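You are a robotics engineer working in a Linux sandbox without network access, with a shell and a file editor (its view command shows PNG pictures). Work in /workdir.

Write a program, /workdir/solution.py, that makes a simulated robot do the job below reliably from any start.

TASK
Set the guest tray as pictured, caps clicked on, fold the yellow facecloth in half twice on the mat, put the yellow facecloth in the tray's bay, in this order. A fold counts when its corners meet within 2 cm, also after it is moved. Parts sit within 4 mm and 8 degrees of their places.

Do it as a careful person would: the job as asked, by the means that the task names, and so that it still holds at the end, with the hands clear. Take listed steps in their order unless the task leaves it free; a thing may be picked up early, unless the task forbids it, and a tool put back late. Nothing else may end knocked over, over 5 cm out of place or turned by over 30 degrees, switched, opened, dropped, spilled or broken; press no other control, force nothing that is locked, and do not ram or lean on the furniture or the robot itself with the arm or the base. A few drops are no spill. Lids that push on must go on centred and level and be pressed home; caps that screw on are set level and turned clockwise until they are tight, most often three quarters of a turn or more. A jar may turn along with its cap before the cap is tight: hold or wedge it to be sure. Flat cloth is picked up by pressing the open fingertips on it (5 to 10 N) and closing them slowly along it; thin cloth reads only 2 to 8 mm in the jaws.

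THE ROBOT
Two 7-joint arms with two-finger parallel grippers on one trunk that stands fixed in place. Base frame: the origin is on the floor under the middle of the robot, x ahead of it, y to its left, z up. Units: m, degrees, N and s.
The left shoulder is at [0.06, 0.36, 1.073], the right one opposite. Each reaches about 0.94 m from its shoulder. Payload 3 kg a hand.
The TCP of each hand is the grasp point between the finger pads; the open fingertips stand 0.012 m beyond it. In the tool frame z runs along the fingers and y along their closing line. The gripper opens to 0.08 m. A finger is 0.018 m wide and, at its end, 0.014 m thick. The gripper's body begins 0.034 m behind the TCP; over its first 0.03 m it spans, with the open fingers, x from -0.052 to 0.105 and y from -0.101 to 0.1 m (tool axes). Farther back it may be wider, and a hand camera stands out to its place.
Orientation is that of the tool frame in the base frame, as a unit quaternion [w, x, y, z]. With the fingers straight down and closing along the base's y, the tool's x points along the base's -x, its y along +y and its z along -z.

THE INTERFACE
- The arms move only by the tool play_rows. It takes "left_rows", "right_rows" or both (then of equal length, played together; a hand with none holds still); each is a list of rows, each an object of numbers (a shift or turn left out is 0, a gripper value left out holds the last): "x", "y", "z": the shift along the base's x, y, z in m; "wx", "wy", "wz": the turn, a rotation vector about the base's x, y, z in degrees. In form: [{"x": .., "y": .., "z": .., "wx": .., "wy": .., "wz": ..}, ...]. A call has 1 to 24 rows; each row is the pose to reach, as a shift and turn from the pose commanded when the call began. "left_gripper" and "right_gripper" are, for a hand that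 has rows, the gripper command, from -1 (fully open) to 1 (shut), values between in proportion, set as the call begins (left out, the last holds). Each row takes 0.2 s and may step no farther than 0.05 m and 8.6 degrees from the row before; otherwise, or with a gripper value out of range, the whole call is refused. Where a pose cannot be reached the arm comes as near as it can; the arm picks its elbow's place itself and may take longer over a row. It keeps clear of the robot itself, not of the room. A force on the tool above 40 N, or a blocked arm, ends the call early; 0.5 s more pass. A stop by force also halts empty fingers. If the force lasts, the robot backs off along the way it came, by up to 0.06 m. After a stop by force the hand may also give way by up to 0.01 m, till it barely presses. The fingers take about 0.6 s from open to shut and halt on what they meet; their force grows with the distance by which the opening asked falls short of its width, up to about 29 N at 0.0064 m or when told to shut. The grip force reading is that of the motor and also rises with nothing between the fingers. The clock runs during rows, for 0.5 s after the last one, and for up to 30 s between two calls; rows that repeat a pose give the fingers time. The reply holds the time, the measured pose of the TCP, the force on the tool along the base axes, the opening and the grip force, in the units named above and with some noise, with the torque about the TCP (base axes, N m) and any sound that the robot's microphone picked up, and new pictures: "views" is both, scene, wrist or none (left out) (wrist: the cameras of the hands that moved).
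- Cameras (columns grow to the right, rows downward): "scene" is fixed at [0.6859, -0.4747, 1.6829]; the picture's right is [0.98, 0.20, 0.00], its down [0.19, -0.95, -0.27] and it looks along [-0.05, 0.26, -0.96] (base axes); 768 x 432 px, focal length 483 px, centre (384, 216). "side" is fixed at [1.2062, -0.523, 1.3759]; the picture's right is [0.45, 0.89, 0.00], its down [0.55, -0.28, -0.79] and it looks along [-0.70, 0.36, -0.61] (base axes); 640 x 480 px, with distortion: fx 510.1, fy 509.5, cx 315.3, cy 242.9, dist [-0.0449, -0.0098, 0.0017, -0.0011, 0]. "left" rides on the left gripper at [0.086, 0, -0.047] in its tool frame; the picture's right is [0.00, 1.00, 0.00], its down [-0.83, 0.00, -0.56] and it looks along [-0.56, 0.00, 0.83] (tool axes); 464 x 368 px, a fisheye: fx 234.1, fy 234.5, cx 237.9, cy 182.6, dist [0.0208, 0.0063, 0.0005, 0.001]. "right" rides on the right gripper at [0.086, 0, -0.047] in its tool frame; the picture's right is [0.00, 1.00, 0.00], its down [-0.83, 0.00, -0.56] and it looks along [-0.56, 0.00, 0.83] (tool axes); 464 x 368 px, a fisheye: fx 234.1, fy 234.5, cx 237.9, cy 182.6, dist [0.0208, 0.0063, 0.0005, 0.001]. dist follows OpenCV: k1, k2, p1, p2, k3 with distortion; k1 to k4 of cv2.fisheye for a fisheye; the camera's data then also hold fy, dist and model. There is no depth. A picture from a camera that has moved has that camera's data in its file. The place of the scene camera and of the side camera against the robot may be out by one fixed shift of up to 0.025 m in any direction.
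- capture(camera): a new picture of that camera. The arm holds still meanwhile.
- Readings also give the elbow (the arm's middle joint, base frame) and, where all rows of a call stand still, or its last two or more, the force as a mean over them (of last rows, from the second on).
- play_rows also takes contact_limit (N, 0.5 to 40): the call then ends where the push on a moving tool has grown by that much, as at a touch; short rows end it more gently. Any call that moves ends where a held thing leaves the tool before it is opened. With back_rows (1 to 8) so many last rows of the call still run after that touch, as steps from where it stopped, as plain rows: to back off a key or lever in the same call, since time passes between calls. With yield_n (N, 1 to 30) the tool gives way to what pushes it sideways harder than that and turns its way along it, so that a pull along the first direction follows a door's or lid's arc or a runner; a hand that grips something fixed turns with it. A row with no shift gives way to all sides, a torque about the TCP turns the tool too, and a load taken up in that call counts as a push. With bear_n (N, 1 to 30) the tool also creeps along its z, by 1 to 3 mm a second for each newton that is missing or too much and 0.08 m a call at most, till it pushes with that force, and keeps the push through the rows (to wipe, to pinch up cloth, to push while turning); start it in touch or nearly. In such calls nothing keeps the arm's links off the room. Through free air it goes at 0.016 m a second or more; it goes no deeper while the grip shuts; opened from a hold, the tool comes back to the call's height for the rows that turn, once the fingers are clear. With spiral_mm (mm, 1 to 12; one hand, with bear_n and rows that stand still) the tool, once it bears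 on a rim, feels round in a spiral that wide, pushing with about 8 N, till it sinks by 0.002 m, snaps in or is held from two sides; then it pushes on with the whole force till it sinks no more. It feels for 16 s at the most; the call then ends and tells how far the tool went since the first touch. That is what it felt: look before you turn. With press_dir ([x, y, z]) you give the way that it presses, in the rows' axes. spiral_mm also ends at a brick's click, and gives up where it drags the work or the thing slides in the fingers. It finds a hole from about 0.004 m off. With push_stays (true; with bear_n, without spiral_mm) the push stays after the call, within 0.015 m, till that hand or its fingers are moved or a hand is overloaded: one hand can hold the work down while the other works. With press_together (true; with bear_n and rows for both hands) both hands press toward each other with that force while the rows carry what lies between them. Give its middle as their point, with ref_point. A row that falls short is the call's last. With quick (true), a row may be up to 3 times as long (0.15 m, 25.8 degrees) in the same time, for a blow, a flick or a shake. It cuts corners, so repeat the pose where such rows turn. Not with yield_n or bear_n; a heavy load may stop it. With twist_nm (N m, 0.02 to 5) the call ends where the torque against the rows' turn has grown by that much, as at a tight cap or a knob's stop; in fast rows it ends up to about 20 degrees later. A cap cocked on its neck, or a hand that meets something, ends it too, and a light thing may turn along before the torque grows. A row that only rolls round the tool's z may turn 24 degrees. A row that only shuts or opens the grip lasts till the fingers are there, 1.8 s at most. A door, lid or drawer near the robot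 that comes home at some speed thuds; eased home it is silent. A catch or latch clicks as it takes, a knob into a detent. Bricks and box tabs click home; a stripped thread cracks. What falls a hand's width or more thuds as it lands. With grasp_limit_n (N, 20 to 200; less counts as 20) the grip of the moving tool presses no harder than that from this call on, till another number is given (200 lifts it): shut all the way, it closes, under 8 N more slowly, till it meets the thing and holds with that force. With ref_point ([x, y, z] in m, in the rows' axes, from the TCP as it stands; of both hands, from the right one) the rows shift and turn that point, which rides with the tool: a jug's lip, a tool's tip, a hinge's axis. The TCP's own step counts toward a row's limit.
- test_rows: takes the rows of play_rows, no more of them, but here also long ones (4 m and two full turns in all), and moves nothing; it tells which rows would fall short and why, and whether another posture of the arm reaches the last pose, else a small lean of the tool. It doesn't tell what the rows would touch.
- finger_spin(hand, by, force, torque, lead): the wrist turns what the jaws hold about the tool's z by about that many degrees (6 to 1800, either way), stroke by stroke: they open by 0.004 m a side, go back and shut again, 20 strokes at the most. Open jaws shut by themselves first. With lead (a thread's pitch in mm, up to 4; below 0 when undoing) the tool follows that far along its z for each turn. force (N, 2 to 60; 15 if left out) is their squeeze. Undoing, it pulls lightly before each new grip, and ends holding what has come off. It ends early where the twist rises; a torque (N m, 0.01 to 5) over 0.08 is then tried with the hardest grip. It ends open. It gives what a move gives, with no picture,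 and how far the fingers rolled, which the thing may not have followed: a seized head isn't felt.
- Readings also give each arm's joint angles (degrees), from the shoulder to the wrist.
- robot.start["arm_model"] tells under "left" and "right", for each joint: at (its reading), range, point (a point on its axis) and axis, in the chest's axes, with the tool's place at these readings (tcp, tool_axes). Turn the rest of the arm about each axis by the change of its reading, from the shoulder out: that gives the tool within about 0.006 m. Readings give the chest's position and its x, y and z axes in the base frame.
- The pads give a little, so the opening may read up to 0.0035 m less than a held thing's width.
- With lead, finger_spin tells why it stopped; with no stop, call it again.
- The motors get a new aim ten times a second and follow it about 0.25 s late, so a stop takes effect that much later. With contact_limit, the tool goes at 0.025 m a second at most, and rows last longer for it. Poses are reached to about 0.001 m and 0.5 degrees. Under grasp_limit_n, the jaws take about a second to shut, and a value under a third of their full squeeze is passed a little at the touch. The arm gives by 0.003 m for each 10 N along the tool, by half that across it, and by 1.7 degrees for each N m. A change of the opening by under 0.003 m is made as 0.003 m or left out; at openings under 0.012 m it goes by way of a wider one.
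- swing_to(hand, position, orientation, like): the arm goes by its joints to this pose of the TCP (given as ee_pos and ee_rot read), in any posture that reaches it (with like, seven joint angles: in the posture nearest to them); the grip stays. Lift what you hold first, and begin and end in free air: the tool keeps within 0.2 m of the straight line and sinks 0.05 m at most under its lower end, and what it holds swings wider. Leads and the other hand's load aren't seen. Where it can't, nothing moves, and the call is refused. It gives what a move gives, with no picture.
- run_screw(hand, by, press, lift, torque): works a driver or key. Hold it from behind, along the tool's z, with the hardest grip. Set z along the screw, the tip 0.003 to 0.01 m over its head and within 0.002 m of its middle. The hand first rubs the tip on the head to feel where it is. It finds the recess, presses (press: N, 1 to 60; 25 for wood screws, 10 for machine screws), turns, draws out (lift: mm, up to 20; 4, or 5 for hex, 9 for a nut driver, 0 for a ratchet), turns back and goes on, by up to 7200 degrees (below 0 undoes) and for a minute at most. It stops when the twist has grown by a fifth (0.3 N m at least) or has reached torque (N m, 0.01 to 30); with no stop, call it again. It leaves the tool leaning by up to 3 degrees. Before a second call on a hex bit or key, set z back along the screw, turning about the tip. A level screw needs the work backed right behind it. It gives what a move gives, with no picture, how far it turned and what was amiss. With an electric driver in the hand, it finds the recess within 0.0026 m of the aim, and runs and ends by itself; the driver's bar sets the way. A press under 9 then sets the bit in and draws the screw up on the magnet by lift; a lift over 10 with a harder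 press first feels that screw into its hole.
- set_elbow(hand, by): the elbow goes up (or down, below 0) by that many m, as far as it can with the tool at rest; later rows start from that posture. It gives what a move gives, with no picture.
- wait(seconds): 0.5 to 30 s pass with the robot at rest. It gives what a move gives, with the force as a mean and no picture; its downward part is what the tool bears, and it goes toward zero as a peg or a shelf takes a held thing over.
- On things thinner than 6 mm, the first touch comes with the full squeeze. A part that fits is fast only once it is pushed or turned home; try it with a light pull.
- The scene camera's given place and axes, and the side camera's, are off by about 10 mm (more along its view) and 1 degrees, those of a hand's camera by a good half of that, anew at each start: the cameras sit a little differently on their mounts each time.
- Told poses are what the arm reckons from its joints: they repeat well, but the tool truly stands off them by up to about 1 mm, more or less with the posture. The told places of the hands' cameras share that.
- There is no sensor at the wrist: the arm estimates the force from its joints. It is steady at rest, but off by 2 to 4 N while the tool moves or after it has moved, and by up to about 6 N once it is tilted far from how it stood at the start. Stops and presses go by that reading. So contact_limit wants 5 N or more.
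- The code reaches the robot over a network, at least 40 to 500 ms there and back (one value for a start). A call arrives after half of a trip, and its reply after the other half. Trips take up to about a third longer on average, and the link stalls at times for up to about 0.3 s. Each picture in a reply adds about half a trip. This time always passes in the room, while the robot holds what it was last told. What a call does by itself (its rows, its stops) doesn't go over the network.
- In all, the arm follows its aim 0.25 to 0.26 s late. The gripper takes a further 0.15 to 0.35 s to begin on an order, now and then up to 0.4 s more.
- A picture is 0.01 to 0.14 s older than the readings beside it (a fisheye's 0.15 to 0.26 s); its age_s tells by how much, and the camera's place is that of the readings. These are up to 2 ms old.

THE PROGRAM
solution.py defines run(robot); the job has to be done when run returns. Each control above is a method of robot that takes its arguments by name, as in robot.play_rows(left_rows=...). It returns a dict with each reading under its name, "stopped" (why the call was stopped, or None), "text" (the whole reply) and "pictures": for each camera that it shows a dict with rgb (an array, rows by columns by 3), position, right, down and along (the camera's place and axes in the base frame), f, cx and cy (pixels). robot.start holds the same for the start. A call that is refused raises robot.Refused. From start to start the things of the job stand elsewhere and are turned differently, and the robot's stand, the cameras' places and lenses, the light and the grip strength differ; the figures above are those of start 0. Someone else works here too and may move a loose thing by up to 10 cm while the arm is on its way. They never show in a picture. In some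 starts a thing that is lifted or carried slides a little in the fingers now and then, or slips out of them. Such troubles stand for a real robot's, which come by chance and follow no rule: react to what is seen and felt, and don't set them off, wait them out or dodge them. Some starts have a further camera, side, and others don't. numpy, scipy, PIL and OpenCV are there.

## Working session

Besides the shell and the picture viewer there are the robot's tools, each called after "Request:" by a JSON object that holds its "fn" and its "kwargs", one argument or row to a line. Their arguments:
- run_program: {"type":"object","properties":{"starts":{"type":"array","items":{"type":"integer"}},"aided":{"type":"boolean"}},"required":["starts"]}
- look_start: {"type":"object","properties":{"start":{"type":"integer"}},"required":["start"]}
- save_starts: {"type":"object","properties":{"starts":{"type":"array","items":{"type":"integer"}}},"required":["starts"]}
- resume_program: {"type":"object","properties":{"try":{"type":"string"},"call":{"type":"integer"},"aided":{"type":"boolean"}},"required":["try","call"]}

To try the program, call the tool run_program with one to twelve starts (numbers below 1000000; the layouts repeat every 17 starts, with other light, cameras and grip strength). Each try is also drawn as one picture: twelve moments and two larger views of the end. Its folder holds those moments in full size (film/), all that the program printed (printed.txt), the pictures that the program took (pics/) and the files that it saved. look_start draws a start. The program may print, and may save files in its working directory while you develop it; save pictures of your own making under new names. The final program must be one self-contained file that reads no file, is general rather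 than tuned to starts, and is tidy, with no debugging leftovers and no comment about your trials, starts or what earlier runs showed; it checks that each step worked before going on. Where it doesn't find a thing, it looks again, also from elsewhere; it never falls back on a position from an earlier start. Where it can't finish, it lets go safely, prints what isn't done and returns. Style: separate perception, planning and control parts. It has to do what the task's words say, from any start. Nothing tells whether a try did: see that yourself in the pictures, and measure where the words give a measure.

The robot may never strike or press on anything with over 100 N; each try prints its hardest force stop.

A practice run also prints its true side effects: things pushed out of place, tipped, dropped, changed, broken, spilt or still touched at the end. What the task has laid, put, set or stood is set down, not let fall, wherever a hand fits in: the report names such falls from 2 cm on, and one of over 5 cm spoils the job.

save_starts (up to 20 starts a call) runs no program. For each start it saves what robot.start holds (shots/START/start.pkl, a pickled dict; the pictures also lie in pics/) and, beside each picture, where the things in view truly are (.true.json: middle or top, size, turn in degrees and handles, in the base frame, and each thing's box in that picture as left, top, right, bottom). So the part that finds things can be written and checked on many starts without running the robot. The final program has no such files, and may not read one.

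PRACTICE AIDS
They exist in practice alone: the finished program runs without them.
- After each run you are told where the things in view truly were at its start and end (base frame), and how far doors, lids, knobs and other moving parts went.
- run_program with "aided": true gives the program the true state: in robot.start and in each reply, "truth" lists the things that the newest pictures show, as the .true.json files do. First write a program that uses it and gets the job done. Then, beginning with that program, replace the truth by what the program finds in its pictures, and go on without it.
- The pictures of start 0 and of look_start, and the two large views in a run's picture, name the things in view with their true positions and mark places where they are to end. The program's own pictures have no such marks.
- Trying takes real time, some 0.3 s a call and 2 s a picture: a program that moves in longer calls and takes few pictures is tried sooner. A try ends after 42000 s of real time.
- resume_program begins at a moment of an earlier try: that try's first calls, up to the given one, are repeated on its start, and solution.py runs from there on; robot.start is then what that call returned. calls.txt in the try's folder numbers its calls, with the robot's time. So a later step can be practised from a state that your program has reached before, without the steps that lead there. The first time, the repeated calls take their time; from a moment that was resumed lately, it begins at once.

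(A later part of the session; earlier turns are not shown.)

```bash
cd /workdir && cat src/e_plan2.py && cat exp/loop.py
```

```text
# ======================================================================================
# Planning: the cloth
# ======================================================================================

PINCH_OPENING, PINCH_HEIGHT = 0.044, 0.018
OVER_BOARD, TOW_LAG = 0.28, 0.095
TOW_LANE = np.array([[-0.17, 0.02, 0.06], [-0.12, 0.017, 0.085], [-0.052, 0.01, 0.085], [0.008, 0.003, 0.05]])
LEAST_SPAN, EDGE_SPAN = 0.15, 0.24
LEAST_SLIDE, SLIDE_GAIN = 0.007, 1.25
LAY_FROM, LAY_TO = np.array([0.22, -0.025, 0.31]), np.array([-0.085, -0.025, 0.032])
LAY_FROM_ONE, LAY_TO_ONE = (0.24, -0.15), (-0.11, 0.08)


@dataclass(frozen=True)
class Nip:
    """A pinch at the edge of so many layers, so far in.

    The hand tilts for its outer finger to reach under them all, and sweeps inward as it shuts
    so that its inner finger does not draw the top layer out of line.
    """
    layers: int
    opening: float
    inset: float
    press: float
    tilt: float = 0.0
    sweep: float = 0.0

    @property
    def surface(self):
        return MAT_TOP + self.layers * CLOTH_THICKNESS


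@dataclass(frozen=True)
class Stack:
    """The folded cloth on a ground of that height. Its corners meet on the sides at some turns from its open edge.

    For each turn, the aim tells how far beyond the bottom corner the top one is best laid, since the inner layers stand out.
    Corners that are seen up to the fair gap apart will do.
    """
    layers: int
    ground: float
    aims: dict
    fair: float

    @property
    def surface(self):
        return self.ground + self.layers * CLOTH_THICKNESS

    def slides(self, corners):
        """The spots and shifts of the slides that bring the top corners to their aims. Sliding four layers back would ruck them."""
        for aim, corner in zip(self.aims.values(), corners):
            short = (corner.under[0] - corner.top) @ corner.axes[0] + aim
            if LEAST_SLIDE < (abs(short) if self.layers == 2 else short) < 0.08 / self.layers:
                yield corner.top - [0.03 + np.clip(-short, 0, 0.025), 0.035] @ corner.axes, SLIDE_GAIN * short * corner.axes[0]


@dataclass(frozen=True)
class Fold:
    """A fold in half: the flap travels toward a heading. Each hand is given with the share of the edge that it pinches and its lead.

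    It stops short of the other edge by that lead, since the pinched hem unrolls when it is let go.
    The skew lays the flap to the left: the next fold pushes its inner layer out the other way.
    """
    way: float
    hands: tuple
    nip: Nip
    skew: float
    stack: Stack


ONE_LAYER = Nip(1, 0.044, 0.016, 8)
BUNCH = Nip(2, 0.06, 0.0, 10)
TWO_LAYERS = Nip(2, 0.054, 0.016, 12, 9, 0.027)
FOUR_LAYERS = Nip(4, 0.076, 0.027, 12, 10, 0.016)
HALVED = Stack(2, MAT_TOP, {90: -0.003, -90: 0.006}, 0.021)
QUARTERED = Stack(4, MAT_TOP, {-90: -0.002}, 0.018)
STOWED = Stack(4, TRAY_FLOOR, {-90: -0.005}, 0.0175)
FIRST_FOLD = Fold(180, (("right", 0.085, 0.052), ("left", 0.915, 0.065)), ONE_LAYER, 0.009, HALVED)
SECOND_FOLD = Fold(-90, (("right", 0.52, 0.042),), TWO_LAYERS, 0.0, QUARTERED)


def tilted(hand_pose, way, tilt):
    """The pose, rolled so that the fingers point toward a heading along which the jaws close."""
    return np.array([*hand_pose[:5], tilt * np.sign(wrap(way - hand_pose[3]))])


def side_by_side(middle, z, course, span):
    """Both hands with their cameras outward; course is the heading from the right to the left one."""
    half = span / 2 * direction(course)
    return {"left": pose(middle + half, z, course - 180), "right": pose(middle - half, z, course)}


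class ClothPlanner:
    """Chooses where the hands pinch the cloth, and the ways they carry it. A station is a pose for each hand."""

    def __init__(self, scene, arms, left_rest):
        self.scene, self.arms, self.left_rest = scene, arms, left_rest
        self.chance = np.random.default_rng(0)

    def routes(self, stations):
        """The stations as a route for each hand."""
        return {side: [self.arms[side].eased(station[side]) for station in stations] for side in stations[0]}

    def approach(self, poses):
        """The stations that lead to a pinch: first the right hand stands over its spot, then the left one."""
        over = {side: at_height(hand_pose, OVER_BOARD if len(poses) == 2 else 0.1) for side, hand_pose in poses.items()}
        return [{**over, "left": self.left_rest}] * (len(poses) == 2) + [over, poses]

    def is_clear(self, stations):
        """Whether the hands keep off each other, and off all that stands on the bench, along these stations."""
        points = obstacles(self.scene)
        paths = {side: [step for start, end in zip(route, route[1:]) for step in line(start, end, 4)]
                 for side, route in self.routes(stations).items()}
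        for station in (dict(zip(paths, steps)) for steps in zip(*paths.values())):
            for side, hand_pose in station.items():
                others = [self.arms[other].bulk(station[other]) for other in station if other != side]
                if (clearance(self.arms[side], hand_pose, PINCH_OPENING, points) < 0.002
                        or any(clearance(self.arms[side], hand_pose, PINCH_OPENING, bulk) < 0.012 for bulk in others)):
                    return False
        return True

    def pinch(self, side, choices):
        """The cost and the pose of the easiest of these pinches, leaning if the room or the reach asks for it."""
        planner, points = Planner(self.scene, self.arms[side]), obstacles(self.scene)
        for pitch in (0, -10, 10, -20, 20):
            poses = [hand_pose + [0, 0, 0, 0, pitch, 0] for hand_pose in choices]
            costs = [planner.strain(hand_pose, PINCH_OPENING, points, 0.003) for hand_pose in poses]
            if np.isfinite(min(costs)):
                return (min(costs) + abs(pitch) / 8) / 10, self.arms[side].wound(poses[np.argmin(costs)])
        return np.inf, None

    @staticmethod
    def spot(sight, tip, yaw):
        """The spot nearest to a tip with cloth between the fingers and table under them, and how far off it is."""
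        cells = Chart(tip.xy - 0.08, tip.xy + 0.08, 0.002).xy.reshape(-1, 2)
        cells = cells[np.all(cells > np.array([TABLE_END, TABLE_FRONT]) + 0.025, axis=1) & (cells[:, 0] < MAT_HALF[0] + 0.005)]
        cells = cells[sight.covers(cells)]
        jaws = Frame.level(0, 0, 0, yaw)(rectangle(0.006, 0.015, 0))[:, :2]
        costs = (np.linalg.norm(cells - tip.xy - 0.021 * direction(tip.inward), axis=1)
                 + 0.004 * np.sum(~sight.covers(cells[:, None] + jaws), axis=1))
        return (cells[np.argmin(costs)], costs.min()) if len(cells) else (tip.xy, np.inf)

    def _pair(self, sight, left, right, released):
        """The cost and the poses of pinching these tips with the left and the right hand."""
        course = wrap(heading(left.xy - right.xy), 100)
        (left, left_off), (right, right_off) = (self.spot(sight, tip, course) for tip in (left, right))
        room = min(distance_to_segment(left, self.arms["right"].shoulder[:2], right),
                   distance_to_segment(right, self.arms["left"].shoulder[:2], left))
        if room < 0.13 or length(left - right) < LEAST_SPAN:
            return np.inf, None
        left_cost, left_pose = self.pinch("left", [pose(left, PINCH_HEIGHT, course - 180)])
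        right_cost, right_pose = self.pinch("right", [pose(right, PINCH_HEIGHT, course)])
        cost = left_cost + right_cost + 12 * (left_off + right_off) + 5 * max(0.17 - room, 0)
        if not np.isfinite(cost) or abs(right_pose[3] - course) + abs(left_pose[3] - course + 180) > 1:
            return np.inf, None
        if released and max(length(left - released["left"]), length(right - released["right"])) < 0.07:
            cost += 1.0
        return cost, {"left": left_pose, "right": right_pose}

    def opening_grips(self, sight, doubt, released):
        """Pinches that may open the cloth up, the likeliest first: two corners of one edge if such show.

        The two spots that the hands have just released would only give the same heap again.
        """
        tips = sorted(sight.tips, key=lambda tip: -tip.merit)[:7]
        choices = []
        for tip in tips:
            for other in tips:
                if length(tip.xy - other.xy) > LEAST_SPAN:
                    cost, poses = self._pair(sight, tip, other, released)
                    choices.append((cost - sight.promise(tip, other), poses))
            for yaw in (tip.inward - 90, tip.inward):
                xy, off = self.spot(sight, tip, yaw)
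                cost, hand_pose = self.pinch("right", [pose(xy, PINCH_HEIGHT, yaw + turn) for turn in (0, 180)])
                choices.append((cost + 12 * off - tip.merit + 2.2, {"right": hand_pose}))
        choices = [(cost + doubt * self.chance.normal(), poses) for cost, poses in choices if np.isfinite(cost)]
        return [poses for _, poses in sorted(choices, key=lambda choice: choice[0])]

    @staticmethod
    def hanging(poses):
        """The stations that lift the pinched cloth clear and bring it to where it is laid down from."""
        if len(poses) == 1:
            return [{"right": at_height(poses["right"], 0.2)}, {"right": pose(LAY_FROM_ONE, 0.37, 135)}]
        left, right = poses["left"][:2], poses["right"][:2]
        middle, course = (left + right) / 2, wrap(heading(left - right), 100)
        span = np.clip(0.9 * length(left - right), LEAST_SPAN, EDGE_SPAN - 0.035)
        return [side_by_side(middle + (LAY_FROM[:2] - middle) * k ** 2, LAY_FROM[2] * k ** 0.6, course + (90 - course) * k, span)
                for k in (0.2, 0.4, 0.6, 0.8, 1)]

    @staticmethod
    def stretching(span):
        return [side_by_side(LAY_FROM[:2], LAY_FROM[2], 90, span)]

    @staticmethod
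    def laying(span=None):
        """The stations that lay the hanging cloth down, drawing it along a little; from one hand if there is no span."""
        if span is None:
            return [{"right": step} for step in line(pose(LAY_FROM_ONE, 0.37, 135), pose(LAY_TO_ONE, 0.032, 135), 4)]
        return [side_by_side(step[:2], step[2], 90, span) for step in line(LAY_FROM, LAY_TO, 4)]

    def nipping(self, side, edge, share, nip, turns):
        """The pose for a pinch at that share of an edge, with the hand at one of these turns from the way in, or None."""
        way = heading(edge[1] - edge[0]) + 90
        xy = edge[0] + share * (edge[1] - edge[0]) + nip.inset * direction(way)
        return self.pinch(side, [tilted(pose(xy, nip.surface + FINGERTIP, way + turn), way, nip.tilt) for turn in turns])[1]

    def folding(self, sight, fold, anchors=None):
        """The pinch for a fold and the stations of the arc that carries the flap over, or None if it cannot be made.

        Each hand goes by the corner next to it and the one that this has to meet: the anchors, or else those in the outline.
        """
        edges = sight.edges(fold.way)
        poses, starts, ends = {}, {}, {}
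        for side, share, lead in fold.hands:
            poses[side] = self.nipping(side, edges[0], share, fold.nip, [-90 * HANDED[side]] if len(fold.hands) == 2 else [-90, 90])
            if poses[side] is None:
                return None
            corner, goal = anchors or edges[:, round(share)]
            way = heading(goal - corner)
            starts[side] = poses[side] + pose((fold.nip.sweep + 0.008) * direction(way), 0, 0)
            aside = (starts[side][:2] - corner) @ direction(way + 90) + fold.skew
            xy = Frame.level(*goal, 0, way)([-lead, aside, 0])
            ends[side] = tilted(pose(xy, 2 * fold.nip.surface + 0.014, poses[side][3]), way, -2 * fold.nip.tilt)
        arc = [{side: raised(starts[side] + (ends[side] - starts[side]) * (1 - np.cos(angle)) / 2, 0.085 * np.sin(angle)) for side in poses}
               for angle in np.linspace(0, np.pi, 9)[1:]]
        return poses, arc

    def close_look(self, spot, yaw):
        """The lowest pose from which the right hand can look down on a spot, turned from that yaw only if need be."""
        arm, points = self.arms["right"], obstacles(self.scene)
        for height, turn in product(np.arange(0.14, 0.26, 0.03), sorted(range(-165, 181, 15), key=abs)):
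            hand_pose = arm.wound(overhead(spot, height, yaw + turn))
            if (hand_pose is not None and CRAMPED_STRETCH < arm.stretch(hand_pose) < EASY_STRETCH
                    and clearance(arm, hand_pose, FULL_OPENING, points) > 0.012):
                return hand_pose
        return arm.within_reach(overhead(spot, 0.27, yaw))

    def stowing(self, sight):
        """The pinch at the last fold's back and the stations that tow the cloth into the bay, or None.

        Its open edge trails on the ground all the way: if it hung free, its layers would fan out and get tucked under.
        The hand turns no sooner than the cloth swings in behind it.
        """
        back, _ = sight.edges(SECOND_FOLD.way)
        hand_pose = self.nipping("right", back, 0.5, FOUR_LAYERS, [-90])
        if hand_pose is None:
            return None
        lane = self.scene.tray(TOW_LANE)
        start, corner = (np.array([hand_pose[0], y, lane[0, 2]]) for y in (hand_pose[1], lane[0, 1]))
        bend = [(1 - k) ** 2 * start + 2 * k * (1 - k) * corner + k ** 2 * lane[0] for k in np.linspace(0.15, 0.83, 5)]
        stations, course, last = [], hand_pose[3] - 90, start
        for point, tilt in zip([*bend, *lane], [0] * 7 + [5, 12]):
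            course, last = wrap(heading((point - last)[:2] + TOW_LAG * direction(course)), course), point
            stations.append({"right": tilted(pose(point, point[2], course + 90), course, tilt)})
        return {"right": hand_pose}, stations

    def fetching(self, sight):
        """A pinch in the middle of the cloth and the stations that carry it to the middle of the mat, or None."""
        height = PINCH_HEIGHT + self.scene.support(sight.middle) + 2 * CLOTH_THICKNESS
        hand_pose = self.pinch("right", [pose(sight.middle, height, yaw) for yaw in range(0, 360, 30)])[1]
        if hand_pose is None:
            return None
        stations = [at_height(hand_pose, 0.3), pose((0.06, -0.04), 0.3, hand_pose[3]), pose((-0.03, -0.02), 0.05, hand_pose[3])]
        return {"right": hand_pose}, [{"right": step} for step in stations]
import traceback,dataclasses,json
def loop(self):
    global SECOND_FOLD,FOUR_LAYERS
    t0=time.time(); done=False; rng=np.random.default_rng(int(abs(self.rig.bench.origin[0])*1e7))
    for n in range(8):
        if time.time()-t0>(65 if done else 70)*60: break
        NOTE('round'); done=False
        P=dict(sweep=rng.choice([.027,.033,.039]),share=rng.choice([.52,.62]),sw4=rng.choice([.016,.02])); log('> PAR',json.dumps(P))
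        SECOND_FOLD=dataclasses.replace(SECOND_FOLD,hands=(('right',P['share'],.042),),nip=dataclasses.replace(TWO_LAYERS,sweep=P['sweep'])); FOUR_LAYERS=dataclasses.replace(FOUR_LAYERS,sweep=P['sw4'])
        try:
            sight=self.fold_twice(self.spread())
            done=bool(sight and self.stow(sight)); log('> ACCEPT' if done else '> REJECT')
        except Trouble: raise
        except Exception: log('> M CRASH',traceback.format_exc()[-900:]); return
Folder.fold_and_stow=loop
```

```bash
cd /workdir && cat lp.py | head -80; python lp.py 44 | cut -c1-220 | head -120
```

```text
"lp.py RUN [starts]: table of closed-loop cloth rounds"
import sys,glob,json,numpy as np
I=lambda a:','.join('%d'%round(x) for x in np.ravel(a))
def rounds(n):
    out=[]
    for r in sorted(glob.glob(f'/workdir/runs/{n:03d}_start*')):
        for l in open(r+'/log.txt'):
            if l.startswith('> round'): out.append(dict(run=r.split('/')[-1],ev=[],end='',order=None,looks=0,notes=[]))
            elif l.startswith('> PAR '): out[-1]['par']=json.loads(l[6:])
            elif l.startswith('> look '): out[-1]['looks']+=1
            elif l.startswith(('> ACCEPT','> REJECT')): out[-1]['end']=l[2]
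            elif l.startswith(('> no ','> flat but','> M CRASH')) and out and out[-1]['run'] in r: out[-1]['notes'].append(l[2:].strip())
            elif l.startswith('> in bay'): out[-1]['bay']=np.array(l[8:].replace('[',' ').replace(']',' ').split(),float)[[0,3,1,4]]*1000
            elif l.startswith('> slide'): out[-1]['ev'][-1].setdefault('slides',[]).append(np.array(l[9:l.index(']')].split(),float)*1000)
            elif l.startswith('> P '):
                d=json.loads(l[4:]); R=out[-1]
                if d['C']:
                    C=np.array(d['C'])
                    if R['order'] is None: R['order']=[int(np.argmax((C-C.mean(0))[:,:2]@q)) for q in((-1,-1),(1,-1),(1,1),(-1,1))]
                    d['C']=C[R['order']]
                R['ev'].append(d)
    return out
def uv(d):
    D=d['C'][1:,:2]-d['C'][0,:2]; w=np.radians(d['way']); return D@[np.cos(w),np.sin(w)],D@[-np.sin(w),np.cos(w)]
def f1(d): C=d['C']; return np.r_[C[0,:2]-C[1,:2],C[3,:2]-C[2,:2]]
def mx(d):
    if d['k']=='F1': return np.linalg.norm(f1(d).reshape(2,2),axis=1).max()
    C=d['C'][:,:2]; return np.linalg.norm(C[:,None]-C,axis=2).max()
if __name__=='__main__':
    long='v' in sys.argv
    for R in rounds(int(sys.argv[1])):
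        if [a for a in sys.argv[2:] if a.isdigit()] and R['run'][9:] not in sys.argv[2:]: continue
        s=R['run'][9:]+' L%d'%R['looks']+(' p'+I([v*(1000 if abs(v)<.2 else 100 if v<1 else 1) for v in R['par'].values()]) if 'par' in R else ''); k=''
        for d in R['ev']:
            if d['k']=='B': continue
            if d['k']!=k: k=d['k']; s+=' |'+k[1]
            if d['C'] is None: s+=' '+I([max(c['gap'] for c in d['cs'])] if d['ok'] else [])
            else: s+=' '+((I(f1(d)) if k=='F1' else '%s/%s'%tuple(map(I,uv(d))))+'=')*long+'%d'%round(mx(d))+('(%d)'%round(max(c['gap'] for c in d['cs'])) if 'e' in sys.argv and d['ok'] else '')
            s+='X'*(not d['ok'])
        print(s,R['end'],I(R.get('bay',[])),*R['notes'][:2])
100 L5 p33,62,16 |1 27 14 |2 35 R 
100 L7 p33,62,20 |1 21 R 
100 L2 p27,62,20 |1 22 14 |2 13 |3 16 R 
100 L13 p27,52,20 |1 19 |2 13 |3 17 13 A -73,69,-77,71
101 L5 p27,52,16 |1 28 19 19 |2 26 R 
101 L6 p39,52,16 |1 16 16 |2 12 |3 20 17 R 
101 L7 p33,52,20 |1 21 21 |2 18 R 
101 L5 p39,52,20 |1 17 |2 19 R 
101 L12 p33,62,20 |1 21 R 
85 L5 p39,62,20 |1 31 14 |2 63 R 
85 L6 p27,52,16 |1 31 9 |2 16 |3 16 R 
85 L6 p27,62,20 |1 12 |2 22 21 R 
85 L9 p39,62,16 |1 11 11 |2 12 |3 17 R 
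85 L5 p27,62,16 |1 35 14 |2 14 |3 14 A -62,80,-75,62
86 L4 p33,62,20 |1 16 |2 73 R 
86 L9 p27,52,16 |1 14 |2 15 |3 20 R 
86 L8 p39,62,20 |1 15 |2 39 R 
86 L5 p33,52,20 |1 19 |2 48 R 
86 L5 p27,62,16 |1 24 19 |2 13 |3 15 R 
87 L3 p27,62,20 |1 140 140 |2 140 R 
87 L7 p39,62,20 |1 140 140X R 
87 L3 p33,52,16 |1 140 140 |2 140 R 
87 L4 p39,52,16 |1 140 140 |2 140 R 
87 L5 p27,52,16 |1 140 140 |2 140 |3 140 A -60,80,-73,75
87 L8 p39,52,16 |1 140 140 |2 140 R 
88 L4 p33,52,20 |1 33 29 R 
88 L4 p39,62,16 |1 18 |2 42 R 
88 L7 p33,52,20 |1 13 |2 14 |3 15 A -54,80,-68,68
88 L5 p39,52,16 |1 36 16 15 |2 28 R 
88 L9 p27,52,20 |1 38 22 |2 23 |3 17 17 R 
90 L4 p33,62,20 |1 14 |2 83 R 
90 L6 p39,62,20 |1 18 18 |2 42 R 
90 L7 p39,52,16 |1 12 |2 13 |3 16 15 R 
90 L10 p33,52,20 |1 13 |2 29 R 
90 L6 p27,62,20 |1 21X R 
92 L7 p39,62,16 |1 20 29 R 
92 L3 p33,52,20 |1 23 |2 18 R 
92 L6 p39,62,16 |1 10 9 |2 21 R 
92 L5 p33,52,20 |1 30 19 |2 14 R 
92 L7 p39,52,20 |1 19 19 |2 9 |3 12 A -57,80,-77,67
92 L4 p39,62,20 |1 6 |2 20 R 
93 L25 p27,52,16  
95 L8 p39,52,16 |1 11 |2 28 R 
95 L5 p33,62,16 |1 29 12 |2 34 R 
95 L5 p33,52,20 |1 13 9 |2 44 R 
95 L7 p27,62,16 |1 21 |2 39 R 
95 L6 p39,62,20 |1 19 19 |2 17 R 
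98 L5 p27,62,20 |1 19 |2 15 |3 20 R 
98 L6 p27,62,16 |1 14 14 |2 14 |3 16 R 
98 L5 p27,62,20 |1 19 |2 14 |3 16 R 
98 L5 p33,52,16 |1 17 12 |2 14 R 
98 L5 p39,62,16 |1 16 |2 33 R 
98 L4 p33,62,20 |1 19 R 
99 L5 p39,52,20 |1 10 |2 19 R 
99 L6 p33,62,20 |1 15 |2 13 |3 19 A -60,82,-67,67
99 L5 p33,52,16 |1 13 12 |2 16 |3 23 R 
99 L5 p33,52,20 |1 21 |2 15 |3 13 A -58,76,-68,63
99 L4 p33,52,20 |1 13 |2 16 |3 24 A -61,82,-70,71
```

```bash
cd /workdir && python lp.py 44 v e | grep '|3' | cut -c1-230; echo; python lp.py 43 v e | grep '|3' | sed 's/.*|2/|2/' | cut -c1-200
```

```text
100 L2 p27,62,20 |1 -5,4,20,10=22(18) -5,4,9,10=14(12) |2 4,7,-4/2,-1,6=13(12) |3 7,12,-4/6,4,2=16(18) R 
100 L13 p27,52,20 |1 0,5,15,11=19(14) |2 6,11,2/-5,-5,4=13(11) |3 -7,-2,-16/7,9,7=17(17) -6,-1,-10/7,9,8=13(12) A -73,69,-77,71
101 L6 p39,52,16 |1 -7,8,-2,16=16(18) -7,8,3,16=16(20) |2 8,12,0/6,-1,0=12(15) |3 -3,4,-15/6,-1,-8=20(21) 1,6,-9/6,1,-6=17(19) R 
85 L6 p27,52,16 |1 17,0,28,14=31(36) 0,6,5,8=9(13) |2 6,11,-5/-1,-5,-4=16(18) |3 4,12,-3/3,-1,-5=16(18) R 
85 L9 p39,62,16 |1 -6,5,-7,8=11(15) -6,6,4,10=11(12) |2 6,10,2/3,-7,-4=12(13) |3 0,5,-9/4,-4,-11=17(19) R 
85 L5 p27,62,16 |1 -5,6,31,17=35(35) -1,2,9,11=14(12) |2 3,7,-6/-2,-3,1=14(14) |3 6,12,-2/2,4,1=14(16) A -62,80,-75,62
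86 L9 p27,52,16 |1 -3,9,11,9=14(14) |2 7,10,-1/0,-7,3=15(13) |3 1,7,-13/4,-2,-1=20(21) R 
86 L5 p27,62,16 |1 -8,8,19,15=24(27) -8,8,13,14=19(19) |2 7,12,3/9,1,10=13(11) |3 6,10,-5/12,7,6=15(18) R 
87 L5 p27,52,16 |1 -128,56,-128,56=140(16) -128,56,-128,56=140(12) |2 56,56,0/128,128,0=140(15) |3 -128,-128,0/57,57,0=140(15) A -60,80,-73,75
88 L7 p33,52,20 |1 -4,8,10,8=13(17) |2 9,13,0/3,2,7=14(15) |3 3,6,-8/4,-2,-3=15(16) A -54,80,-68,68
88 L9 p27,52,20 |1 -7,18,30,24=38(40) -6,16,7,21=22(19) |2 16,18,10/6,14,17=23(16) |3 -3,-1,-16/6,11,7=17(18) -1,8,-1/6,15,8=17(20) R 
90 L7 p39,52,16 |1 -8,3,9,8=12(15) |2 3,11,-1/2,2,6=13(12) |3 -4,1,-14/8,11,8=16(16) 1,8,-5/9,13,10=15(18) R 
92 L7 p39,52,20 |1 2,3,11,16=19(18) 1,6,11,16=19(20) |2 6,4,1/-1,-5,4=9(9) |3 6,2,-4/8,-1,1=12(12) A -57,80,-77,67
98 L5 p27,62,20 |1 2,8,13,13=19(19) |2 6,13,-1/-3,-4,2=15(15) |3 3,9,-11/-1,1,-2=20(22) R 
98 L6 p27,62,16 |1 -6,7,5,13=14(19) -5,8,5,13=14(17) |2 7,11,-2/3,9,9=14(14) |3 4,7,-7/6,13,4=16(18) R 
98 L5 p27,62,20 |1 1,11,13,14=19(19) |2 9,13,-1/-1,0,5=14(14) |3 9,12,-3/9,9,4=16(18) R 
99 L6 p33,62,20 |1 -4,8,12,9=15(13) |2 8,12,1/3,-5,0=13(12) |3 5,8,-6/4,-8,-11=19(17) A -60,82,-67,67
99 L5 p33,52,16 |1 -12,6,7,10=13(19) -4,5,7,10=12(12) |2 6,15,3/0,6,9=16(15) |3 -13,-9,-23/4,9,2=23(29) R 
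99 L5 p33,52,20 |1 -1,5,18,11=21(18) |2 7,10,1/1,-11,1=15(15) |3 1,6,-7/10,0,3=13(14) A -58,76,-68,63
99 L4 p33,52,20 |1 -3,5,8,10=13(13) |2 7,13,0/3,-9,-6=16(15) |3 4,8,-3/8,-8,-15=24(12) A -61,82,-70,71

|2 6,10,-3/2,-4,-2=13(14) |3 3,7,-9/4,-1,-3=16(18) 7,15,1/5,6,5=16(18) 7,16,3/11,12,11=20(18) R 
|2 4,10,1/-9,-10,1=14(12) |3 0,8,-2/-6,-5,-2=10(12) A -58,80,-67,69
|2 5,10,0/1,0,6=12(11) |3 5,10,-4/6,5,7=14(15) A -63,80,-74,68
|2 10,13,2/2,-8,4=16(16) |3 6,11,-2/6,-3,0=13(14) A -60,82,-75,68
|2 7,12,-1/2,7,11=14(18) |3 1,9,-5/2,8,6=14(14) A -55,82,-71,66
|2 1,5,-7/-14,-14,-8=15(15) |3 6,12,-3/-7,-4,-8=16(16) A -56,81,-69,67
|2 6,12,0/5,-1,10=16(17) 4,5,-14/2,-8,-4=19(21) 10,11,-6/4,-5,-2=18(16) |3 1,6,-13/4,-6,-8=19(22) 10,19,1/6,-2,-5=19(18) R 
|2 5,10,-4/-2,3,4=14(15) |3 6,11,-9/1,7,1=22(21) 9,16,-2/1,7,2=18(19) R 
|2 6,11,4/4,-5,-2=12(13) |3 3,8,-9/7,2,-3=18(20) 4,12,-5/8,6,2=18(20) 4,11,-6/9,9,6=17(18) R 
|2 12,11,3/8,-3,19=23(24) 10,8,-4/5,-6,7=18(17) |3 9,9,-6/5,-8,-1=17(20) 9,9,-6/5,-9,-12=23(16) A -56,81,-60,70
|2 9,14,3/-1,6,1=15(13) |3 0,7,-12/0,4,-4=21(22) 5,12,-4/9,15,11=19(20) R 
|2 11,16,4/2,0,9=16(19) 9,13,-2/1,-3,3=16(17) |3 -23,-19,-36/6,0,-4=36(40) R 
|2 7,11,-2/6,3,6=13(13) |3 7,12,-3/11,10,10=16(16) A -61,82,-76,72
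|2 8,12,-1/3,-1,7=15(14) |3 -15,-11,-28/7,2,-3=28(35) R 
|2 5,10,-1/5,2,2=11(13) |3 4,8,-7/6,2,-3=16(18) 4,8,-7/10,6,2=16(17) R 
|2 8,14,5/2,3,5=14(16) 8,15,2/2,2,5=15(16) |3 5,10,-4/5,4,-2=15(15) A -65,82,-80,71
|2 9,14,3/2,1,16=18(18) 6,8,-6/-2,-7,4=18(17) |3 12,23,13/3,3,7=24(12) A -59,79,-67,66
|2 6,10,-5/-4,4,5=15(15) |3 7,11,-4/1,8,-1=17(18) 6,8,-9/1,9,2=18(17) R 
|2 6,12,1/4,-1,8=14(14) |3 2,7,-5/6,2,1=12(13) A -61,83,-77,70
|2 6,11,-3/3,5,6=14(15) |3 0,6,-9/8,8,6=15(15) A -59,72,-76,70
|2 9,14,6/1,5,7=14(16) 9,9,-3/1,2,0=12(15) |3 -3,-3,-20/3,-1,-8=22(24) 1,7,-6/4,4,-2=15(18) 2,9,-3/6,8,4=12(15) A -71,64,-77,62
|2 11,14,1/5,13,11=19(21) 5,8,-6/1,7,6=14(13) |3 -1,3,-11/2,7,-4=18(18) 1,10,-1/4,17,9=20(21) R 
|2 7,15,3/1,16,13=22(18) 7,13,-3/0,13,10=18(14) |3 0,3,-11/1,13,2=17(13) R -61,88,-80,74
|2 13,19,9/7,3,16=19(22) 11,14,-2/6,4,11=18(18) |3 9,15,-1/9,6,1=17(18) 8,10,-6/9,6,2=17(17) R 
|2 8,16,3/2,3,7=16(16) 7,13,-1/1,0,3=14(15) |3 -1,4,-14/0,-1,-6=18(20) -1,6,-5/1,1,1=11(14) A -59,80,-76,62
|2 9,13,6/5,1,12=14(15) |3 4,11,-5/8,6,6=16(16) A -61,87,-70,72
|2 4,12,-1/3,1,10=16(15) |3 1,8,-11/5,6,2=19(19) R 
|2 4,10,-3/2,-1,11=18(18) 4,9,-3/1,-4,4=14(18) |3 1,6,-6/1,-4,-1=12(19) 2,8,-6/1,-6,-8=14(19) 2,11,-3/1,-8,-11=14(19) R 
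|2 4,8,-8/0,4,4=16(16) |3 6,11,-7/5,9,1=19(23) 11,16,0/7,11,4=19(22) R 
|2 12,19,10/3,1,10=19(17) 12,14,2/3,-1,6=14(14) |3 8,14,1/9,5,4=15(16) 8,9,-7/10,7,6=16(17) R 
|2 7,11,-4/-3,-1,4=16(11) |3 -6,-2,-17/3,6,4=17(20) 0,4,-7/4,7,4=11(11) A -72,59,-70,64
|2 7,12,3/-2,0,5=12(9) |3 5,7,-9/2,10,9=16(15) A -64,76,-66,71
|2 8,11,2/3,1,8=11(9) |3 -5,-1,-14/6,4,5=15(18) -3,4,-4/6,2,0=8(12) A -70,68,-72,70
```

```bash
cd /workdir && cat src/d_cloth.py
```

```text
# ======================================================================================
# Perception: the cloth
# ======================================================================================

CLOTH_SIDE, CLOTH_THICKNESS, FLAP_LENGTH = 0.25, 0.006, 0.1235
LAYER_STEP, STRIPE_TINT, CORNER_WEAR = 0.0095, 0.7, (0.0025, 0.001)
CLOTH_CHART = Chart((-0.3, -0.3), (0.42, 0.26), 0.001)


@dataclass
class Tip:
    """A point that stands out of the cloth's outline; its merit tells how like a true corner it is."""
    xy: np.ndarray
    inward: float
    merit: float
    index: int


@dataclass
class Corner:
    """Where the layers of a fold end, on one side of its open edge; the axes point out of that edge and out of that side.

    The ends are the corners that show in the outline. Those under are reckoned to lie there, the bottom one first.
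    """
    axes: np.ndarray
    top: np.ndarray
    ends: np.ndarray
    under: np.ndarray = None

    @property
    def stacked(self):
        return np.vstack([self.under, self.top])

    @property
    def gap(self):
        """How far the corners lie apart."""
        points = np.vstack([self.stacked, self.ends])
        return np.linalg.norm(points[:, None] - points, axis=2).max()


class ClothSight:
    """The cloth as seen from straight above."""

    def __init__(self, view, z=0.009):
        self.view, self.z = view, z
        yellow = cv2.dilate(cloth_mask(view).astype(np.uint8), disc(2))
        near = cv2.dilate(yellow, disc(8))
        on_mat = silhouette(view, resample(rectangle(*MAT_HALF - 0.006, MAT_TOP), 0.02))
        redness, yellowness = np.moveaxis(view.chroma - view.grey, 2, 0)
        not_green = ((redness > -0.05) & (view.light + yellowness > np.percentile(view.light, 70) - 0.6)) | (view.light > 5.4)
        body = cv2.morphologyEx(np.where(on_mat, near * not_green, yellow), cv2.MORPH_OPEN, disc(1)) > 0
        self.mask = cv2.erode((CLOTH_CHART.of(view, body, z) > 0.5).astype(np.uint8), disc(3)) > 0
        pale = cv2.morphologyEx((body & (view.likeness("yellow") < 0.45)).astype(np.uint8), cv2.MORPH_OPEN, disc(2))
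        self.stripes = CLOTH_CHART.of(view, pale, z) > 0.5
        self.area = self.mask.sum() * CLOTH_CHART.cell ** 2
        contours = cv2.findContours(self.mask.astype(np.uint8), cv2.RETR_EXTERNAL, cv2.CHAIN_APPROX_NONE)[0]
        self.outline = np.zeros((0, 2))
        if contours:
            cells = ndimage.gaussian_filter1d(max(contours, key=len)[::-1, 0].astype(float), 1.5, axis=0, mode="wrap")
            self.outline = resample(CLOTH_CHART.low + cells * CLOTH_CHART.cell, 0.003)

    def covers(self, xy):
        cells = np.moveaxis((np.asarray(xy) - CLOTH_CHART.low)[..., ::-1] / CLOTH_CHART.cell, -1, 0)
        return ndimage.map_coordinates(self.mask, cells, order=0)

    def _bend(self, span):
        """How sharply the outline turns at each point, taken over that span to either side."""
        step = round(span / length(self.outline[1] - self.outline[0]))
        before, after = self.outline - np.roll(self.outline, step, 0), np.roll(self.outline, -step, 0) - self.outline
        turn = np.arctan2(after[:, 1], after[:, 0]) - np.arctan2(before[:, 1], before[:, 0])
        return wrap(np.degrees(turn)), after - before

    @cached_property
    def tips(self):
        (sharp, _), (broad, inward) = self._bend(0.009), self._bend(0.03)
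        strength = sharp + broad
        stripes = CLOTH_CHART.xy[self.stripes]
        tips = []
        for k in np.flatnonzero((strength == ndimage.maximum_filter1d(strength, 15, mode="wrap")) & (broad > 25)):
            reach = np.linalg.norm(stripes - self.outline[k], axis=1)
            striped = min(np.sum((reach > 0.02) & (reach < 0.055)) / 400, 1) - min(np.sum(reach < 0.015) / 60, 1)
            merit = min(sharp[k], 85) / 85 + min(broad[k], 90) / 90 + 0.6 * striped - 1.5
            tips.append(Tip(self.outline[k], heading(inward[k]), merit, k))
        return tips

    def promise(self, tip, other):
        """How likely two tips are the ends of one edge of the cloth."""
        steps = abs(wrap(tip.index - other.index, 0, len(self.outline)))
        run = steps * np.linalg.norm(np.diff(self.outline, axis=0), axis=1).mean()
        too_far = np.clip((length(tip.xy - other.xy) - CLOTH_SIDE - 0.01) / 0.03, 0, 1)
        return tip.merit + other.merit - 1.3 * min(abs(run - CLOTH_SIDE) / 0.04, 1) - 3 * too_far

    def edges(self, way):
        """The corners of the edge that faces away from that heading and of the one that faces it, each left to right."""
        back_to_front = self.corners[np.argsort(self.corners @ direction(way))].reshape(2, 2, 2)
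        return np.array([edge[np.argsort(edge @ direction(way - 90))] for edge in back_to_front])

    def is_whole(self):
        """Whether all of the outline lies within the picture."""
        return len(self.outline) and self.view.shows(np.column_stack([self.outline, np.full(len(self.outline), self.z)]), 8).all()

    def is_folded(self, stack, way):
        """Whether the outline is the rectangle of that stack, with its open edge toward a heading."""
        box = np.prod(cv2.minAreaRect(self.outline.astype(np.float32))[1])
        width = np.ptp(self.outline @ direction(heading(np.diff(self.edges(way), axis=0).sum((0, 1))) + 90))
        return (0.93 < stack.layers * self.area / CLOTH_SIDE ** 2 < 1.3 and self.area > 0.83 * box
                and -0.007 < width - 2 * CLOTH_SIDE / stack.layers < 0.034)

    def is_flat(self):
        corners = self.corners
        sides, diagonals = (np.linalg.norm(corners - np.roll(corners, k, 0), axis=1) for k in (1, 2))
        return (self.area > 0.93 * CLOTH_SIDE ** 2 and np.abs(sides - CLOTH_SIDE).max() < 0.013
                and diagonals.min() > np.sqrt(2) * CLOTH_SIDE - 0.02)

    @cached_property
    def middle(self):
        """The spot that lies deepest within the outline."""
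        depth = cv2.distanceTransform(self.mask.astype(np.uint8), cv2.DIST_L2, 3)
        return CLOTH_CHART.xy[np.unravel_index(np.argmax(depth), depth.shape)]

    @cached_property
    def corners(self):
        """The corners of the largest quadrilateral in the outline, anticlockwise."""
        hull = cv2.convexHull(self.outline.astype(np.float32))[:, 0]
        box = cv2.boxPoints(cv2.minAreaRect(hull))
        middle = box.mean(0)
        return np.array([hull[np.argmax((hull - middle) @ (corner - middle))] for corner in box], float)

    def corner(self, way, turn, close):
        """The corner on the side at that turn from the open edge, which faces toward a heading. The view is from close by."""
        back, front = self.edges(way + turn)[1][::np.sign(turn)]
        axes = direction(heading(front - back) + np.array([0, turn]))
        rim = self.outline[np.linalg.norm(self.outline - front, axis=1) < 0.05]
        ends = rim[np.argmax(rim @ (direction(np.arange(25, 66, 10)) @ axes).T, axis=0)] + CORNER_WEAR @ axes
        top = (ends @ axes.T).max(0) @ axes
        for inset in (0.014, 0.003):
            for along, across in (axes, axes[::-1]):
                top = top + self._top_edge(close, top - inset * across, along, -across) * along
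        return Corner(axes, top, ends)

    def bottom(self, corner):
        """Where the bottom layer ends, as seen from over the fold's back: it has what the top one lacks of its length."""
        reach, across = np.arange(0.06, 0.2, 0.001), np.arange(0.01, 0.036, 0.001)
        covered = self.covers(corner.top - reach[:, None, None] * corner.axes[0] - across[:, None] * corner.axes[1]).mean(axis=1)
        ahead, aside = np.max((corner.ends - corner.top) @ corner.axes.T, axis=0)
        self.debug = reach[covered > 0.3].max(initial=0.0)
        return corner.top + [[min(1.15 * (FLAP_LENGTH - reach[covered > 0.3].max(initial=0.0)), ahead), aside]] @ corner.axes

    def _top_edge(self, view, spot, outward, inward):
        """How far outward from a spot the top layer ends: at the first step down in brightness, in a band that lies inward of it."""
        along, across = np.arange(-0.05, 0.05, 0.0005), np.arange(0.0, 0.03, 0.0005)
        band = spot + along[:, None, None] * outward + across[:, None] * inward
        last = along[self.covers(band[:, :30]).any(axis=1)].max(initial=along[0])
        pixels = view.project(with_height(band, self.z + CLOTH_THICKNESS))
        red, blue = (view.sample(np.log(view.rgb[..., channel] + 4.0), pixels, 0) for channel in (0, 2))
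        pale = ndimage.gaussian_filter(red - blue, 2) - view.grey.sum() < STRIPE_TINT
        plain = ~ndimage.binary_dilation(pale & (along < last - 0.003)[:, None], iterations=4)
        fall = -ndimage.gaussian_filter1d(red, 1.5, axis=0, order=1)
        slants = np.linspace(-0.45, 0.45, 19)
        by_slant = np.array([self._steps(fall, plain, slant) for slant in slants])
        steps = by_slant.max(0) * (along < last + 0.002)
        peaks = np.flatnonzero((steps > LAYER_STEP) & (steps == ndimage.maximum_filter1d(steps, 11)))
        return min([last, *(along[k] - slants[np.argmax(by_slant[:, k])] * across.mean() for k in peaks[:1])])

    @staticmethod
    def _steps(fall, plain, slant):
        """How sharply the plain cloth in a band darkens at each point of its length, across lines with that slant."""
        rows, columns = np.indices(fall.shape)
        total, share = (ndimage.map_coordinates(1.0 * image, [rows + slant * (columns - columns.mean()), columns], order=1).mean(1)
                        for image in (fall.clip(-0.025, 0.025) * plain, plain))
        profile = total / np.sqrt(share + 0.05)
        return profile - ndimage.median_filter(profile, 21).clip(0)
```

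```bash
cd /workdir && cat src/h_tray.py
```

```text
# ======================================================================================
# The job: setting the tray
# ======================================================================================

TRAY_ON_MAT, TRAY_PLAY = Frame.level(-0.068, 0.078, MAT_TOP, 0), 0.01
ENTRY = {BOTTLE: 0.018, CAP: 0.012, POT: 0.0105, LID: 0.007, DISH: 0.0055, REST: 0.015, SOAP: 0.004}
INSIDE = {BOTTLE: 0.014, CAP: 0.008, POT: 0.007, LID: 0.004, DISH: 0.003, REST: 0.0115, SOAP: 0.012}
HOME_PRESS = 28


class TraySetter:
    """Slides the tray onto the mat, where all its places are in reach, fills it and slides it back."""

    def __init__(self, worker):
        self.worker, self.rig, self.scene, self.planner = worker, worker.rig, worker.scene, worker.planner

    def set_tray(self):
        """Returns the parts that are not in their places at the end."""
        self.worker.find_all()
        home = self.scene.tray
        for attempt in range(2):
            self.fetch_tray()
            if attempt == 0:
                self.worker.true_up_camera()
            self.fill_tray()
            self.slide_tray(home, 0.006)
            if self.missing() or self.is_undisturbed():
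                break
        return self.missing()

    def missing(self):
        return [part for part in KIT if part not in self.scene.placed]

    def is_undisturbed(self):
        """Look at the placed parts once more."""
        view = self.worker.find_tray()
        for part in KIT:
            if part.shape in (DISH, SOAP):
                self.scene.see_placed(view, part, 0.001)
        return not self.missing()

    def fetch_tray(self):
        self.park_cloth()
        for _ in range(4):
            in_lane = [part for part, frame in self.scene.loose.items()
                       if frame.xy[1] + part.shape.radius > LANE_EDGE + 0.01 and not self.scene.over_tray(frame.xy)]
            moves = [move for part in in_lane for move in self.planner.aside(part, lambda xy: xy[1] > LANE_EDGE - 0.04)]
            if not moves:
                break
            self.make(moves[0])
        self.slide_tray(TRAY_ON_MAT, TRAY_PLAY)

    def fill_tray(self):
        """Keep working at the first part on the sheet for which something can be done."""
        for looks in (1, 2):
            moves_left, looks_left = dict.fromkeys(KIT, 14), dict.fromkeys(KIT, looks)
            while any(self.work_at(part, moves_left, looks_left) for part in self.due()):
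                pass

    def due(self):
        """The missing parts that have none missing beneath them."""
        missing = self.missing()
        return [part for k, part in enumerate(missing) if all(other.place[:2] != part.place[:2] for other in missing[:k])]

    def work_at(self, part, moves_left, looks_left):
        """Make the moves that bring a part to its place, or look for it anew if there are none. Tells whether anything was done."""
        before = moves_left[part] + looks_left[part]
        while moves_left[part] and (moves := self.moves_for(part)):
            moves_left[part] -= 1
            self.make(moves[0])
        if looks_left[part] and moves_left[part] + looks_left[part] == before:
            NOTE("M no move", part.name)
            looks_left[part] -= 1
            self.worker.find(part)
        return moves_left[part] + looks_left[part] < before

    def moves_for(self, part):
        """The moves toward a part's place; a tray that has been shifted is first slid back to where its places are in reach."""
        self.slide_tray(TRAY_ON_MAT, TRAY_PLAY)
        return self.planner.toward_place(part) if part in self.scene.loose else []

    def park_cloth(self):
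        """Move the heap of cloth to the front of the mat, and turn over what still reaches into the tray's way."""
        for attempt in range(8):
            self.worker.find_cloth()
            cloth = self.scene.cloth[:, :2]
            in_lane = cloth[cloth[:, 1] > LANE_EDGE]
            NOTE("cloth", len(cloth), len(in_lane), cloth.min(0), cloth.max(0))
            if len(in_lane) < 3:
                return
            if attempt == 0 or len(in_lane) > len(cloth) / 4:
                self.shift_cloth(*self.planner.parking(cloth), 0.06)
            else:
                tip = cloth[np.linalg.norm(cloth - in_lane[np.argmax(in_lane[:, 1])], axis=1) < 0.04].mean(0)
                goal = np.array([np.clip(cloth[:, 0].mean(), -0.08, 0.02), TABLE_FRONT + 0.07])
                self.shift_cloth(*(Frame.level(*xy, 0, heading(goal - tip) + 90) for xy in (tip, goal)), 0.11)
        raise Trouble("the cloth could not be cleared out of the tray's way")

    def shift_cloth(self, start, goal, arch):
        self.worker.go(pose(start.xy, 0.09, start.yaw), FULL_OPENING)
        self.worker.lower(pose(start.xy, 0.018, start.yaw), 14)
        self.rig.grip([HAND], 0.006)
        if not self.rig.holds_something(HAND):
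            self.rig.grip([HAND])
        lifted, end = at_height(self.worker.pose, 0.06), pose(goal.xy, 0.06, self.worker.pose[3] + wrap(goal.yaw - start.yaw))
        self.rig.move(HAND, lifted, at_height((lifted + end) / 2, arch), end, step=0.025)
        self.worker.lower(at_height(end, 0.024))
        self.rig.grip([HAND], 0.07)
        self.worker.rise(0.08)

    def slide_tray(self, goal, tolerance):
        """Draw the tray by its near wall, lifted over the mat's edge, while its far end slides."""
        for _ in range(5):
            error = goal.inverse() @ self.scene.tray
            if length(error.xy) < tolerance and abs(error.yaw) < 300 * tolerance:
                return
            NOTE("tray error", error.xy, error.yaw)
            start, end = (pose(frame([TRAY_ENDS[0], 0, 0]), frame.origin[2] + 0.0222, frame.yaw + 90) for frame in (self.scene.tray, goal))
            self.worker.go(raised(start, 0.05), 0.03)
            if self.worker.lower(start, 10) < 0.003:
                self.rig.grip([HAND])
                if self.rig.width(HAND) > 0.002:
                    lift = [0, 0, 0.014, 0, 0, 2.4]
                    self.rig.move(HAND, start + lift, step=0.008) or self.rig.move(HAND, end + lift, step=0.02, contact_limit=20)
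                    self.rig.move(HAND, pose(self.worker.pose, end[2], self.worker.pose[3]), step=0.006, contact_limit=14)
                    self.scene.expect_tray(self.worker.pose[:2] - TRAY_ENDS[0] * direction(goal.yaw), goal.yaw)
                self.rig.grip([HAND], 0.03)
            self.worker.rise(0.06)
            self.worker.find_tray()
        raise Trouble("the tray could not be slid")

    def make(self, move):
        """Carry out a move as far as it goes; the scene tells how it has ended."""
        NOTE("move", move.part.name, move.final, move.grasp.pose, move.grasp.opening, move.goal.xy)
        if self.take(move):
            self.insert(move) if move.final else self.set_aside(move)

    def take(self, move):
        """Have a close look at a part and grip it. Tells whether it is held."""
        part, grasp = move.part, move.grasp
        expected = self.scene.frames()[part]
        self.scene.forget(part)
        self.scene.loose[part] = expected
        self.worker.go(raised(grasp.on(expected), HOVER), grasp.opening)
        view = self.worker.look()
        self.scene.see_changes(view)
        if not self.scene.see_part(view, part):
            self.worker.find(part, expected.xy)
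            return False
        CHECK("seen", part, self.scene.loose[part])
        change = expected.inverse() @ self.scene.loose[part]
        if length(change.origin) > 0.008 or max(abs(change.yaw), change.tilt) > 6:
            return False
        target = grasp.on(self.scene.loose[part])
        if self.worker.lower(target, 10) < (0.003 if move.final else 0.005):
            self.rig.grip([HAND])
            if self.holds(grasp):
                off = self.rig.frame(HAND).local(target[:3]) * [1, 0, 1]
                self.worker.load = part, Frame(off, np.eye(3)) @ grasp.held()
                self.scene.forget(part)
                return True
            self.rig.grip([HAND], grasp.opening)
        self.planner.misses[grasp].append(expected.xy)
        self.worker.rise(HOVER)
        self.worker.find(part, expected.xy)
        return False

    def holds(self, grasp):
        return max(grasp.width - 0.0045, 0.0008) < self.rig.width(HAND) < grasp.width + 0.003

    def hand_for(self, frame):
        """The pose of the hand that puts its load at that frame."""
        return (frame @ self.worker.load[1].inverse()).hand_pose(self.worker.pose[3])

    def carry(self, move, frame, height):
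        """Bring the held part so high over a frame. Tells whether it is still held; one that is sliding out is set down there."""
        self.worker.go(raised(self.hand_for(frame), height))
        if self.holds(move.grasp):
            return True
        NOTE("dropped", move.part.name)
        if self.rig.holds_something(HAND):
            self.worker.lower(self.hand_for(frame), 7)
        self.let_go(move)
        self.worker.find(move.part, self.worker.pose[:2])
        return False

    def let_go(self, move):
        """Open a little and rise; a finger that opens wide tends to draw the soap along."""
        self.rig.grip([HAND], move.grasp.width + (0.003 if move.part.shape is SOAP else 0.007))
        self.worker.load = None
        self.worker.rise(0.045)

    def set_aside(self, move):
        if self.carry(move, move.goal, 0.022):
            self.worker.lower(raised(self.hand_for(move.goal), -0.002), 7)
            self.scene.loose[move.part] = move.goal
            self.let_go(move)
            if move.grasp.end_pitch is not None:
                self.worker.find(move.part, move.goal.xy)

    def insert(self, move):
        """Put a held part into its place and see that it sits there; if it will not go in, put it down to be gripped anew."""
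        part, snaps = move.part, self.rig.snaps
        turn = self.scene.place_of(part).inverse() @ move.goal
        for attempt in range(3):
            place = self.scene.place_of(part) @ turn
            if not self.carry(move, place, ENTRY[part.shape] + 0.022):
                return
            CHECK("held", part, self.rig.frame(HAND) @ self.worker.load[1])
            if (attempt or self.scene.tray_stays(self.worker.look())) and self.seat(move, place):
                self.let_go(move)
                return self.click_on(part, snaps) if part.shape is CAP else self.inspect(part)
            if self.holds(move.grasp) and attempt < 2:
                self.worker.find_tray()
        in_bay = Move(part, move.grasp, self.scene.tray @ Frame.level(0, 0, TRAY_FLOOR, turn.yaw), False)
        self.set_aside(self.planner.resting(part, move.grasp, place) or in_bay)

    def seat(self, move, place):
        """Lower a held part into its holder, feeling for the way in if it meets the rim. Tells whether it went in."""
        shape, target = move.part.shape, self.hand_for(place)
        gap = self.worker.lower(raised(target, -0.002), 7) - 0.002
        NOTE("gap", gap)
        if gap > INSIDE[shape] and self.holds(move.grasp):
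            self.rig.stay([HAND], 3, bear_n=9, spiral_mm=4)
            gap = self.worker.pose[2] - target[2]
            NOTE("gap after spiral", gap)
        if gap <= INSIDE[shape] and shape in (CAP, LID):
            self.rig.stay([HAND], 8, bear_n=HOME_PRESS)
            gap = self.worker.pose[2] - target[2]
            NOTE("gap after press", gap)
        return -0.012 < gap <= INSIDE[shape]

    def click_on(self, cap, snaps):
        """A cap is in place once a further click has been heard; if none has, press it with the shut fingertips."""
        place = self.scene.place_of(cap)
        if self.rig.snaps == snaps:
            top = place([0, 0, CAP.height + FINGERTIP])
            self.rig.grip([HAND])
            self.worker.lower(pose(top, top[2], self.worker.pose[3]), 7)
            self.rig.stay([HAND], 10, bear_n=30)
            NOTE("gap after push", self.worker.pose[2] - top[2])
            self.worker.rise(0.03)
        if self.rig.snaps > snaps:
            self.scene.placed[cap] = self.scene.tray.inverse() @ place
        self.worker.find_tray()

    def inspect(self, part):
        """Look whether a part sits in its place: from above, and if it does not show there, from two sides."""
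        NOTE("inspect", part.name)
        self.scene.see_placed(self.worker.find_tray(), part)
        for turn in (WORKING_TURN, WORKING_TURN + 60):
            if part not in self.scene.frames():
                top = self.scene.place_of(part)([0, 0, part.shape.height + HOVER])
                self.worker.go(pose(top, top[2], self.worker.arm.outward(top) + turn), FULL_OPENING)
                self.scene.see_placed(self.worker.look(), part)
        CHECK("placed", part, self.scene.frames().get(part, self.scene.place_of(part)))
```

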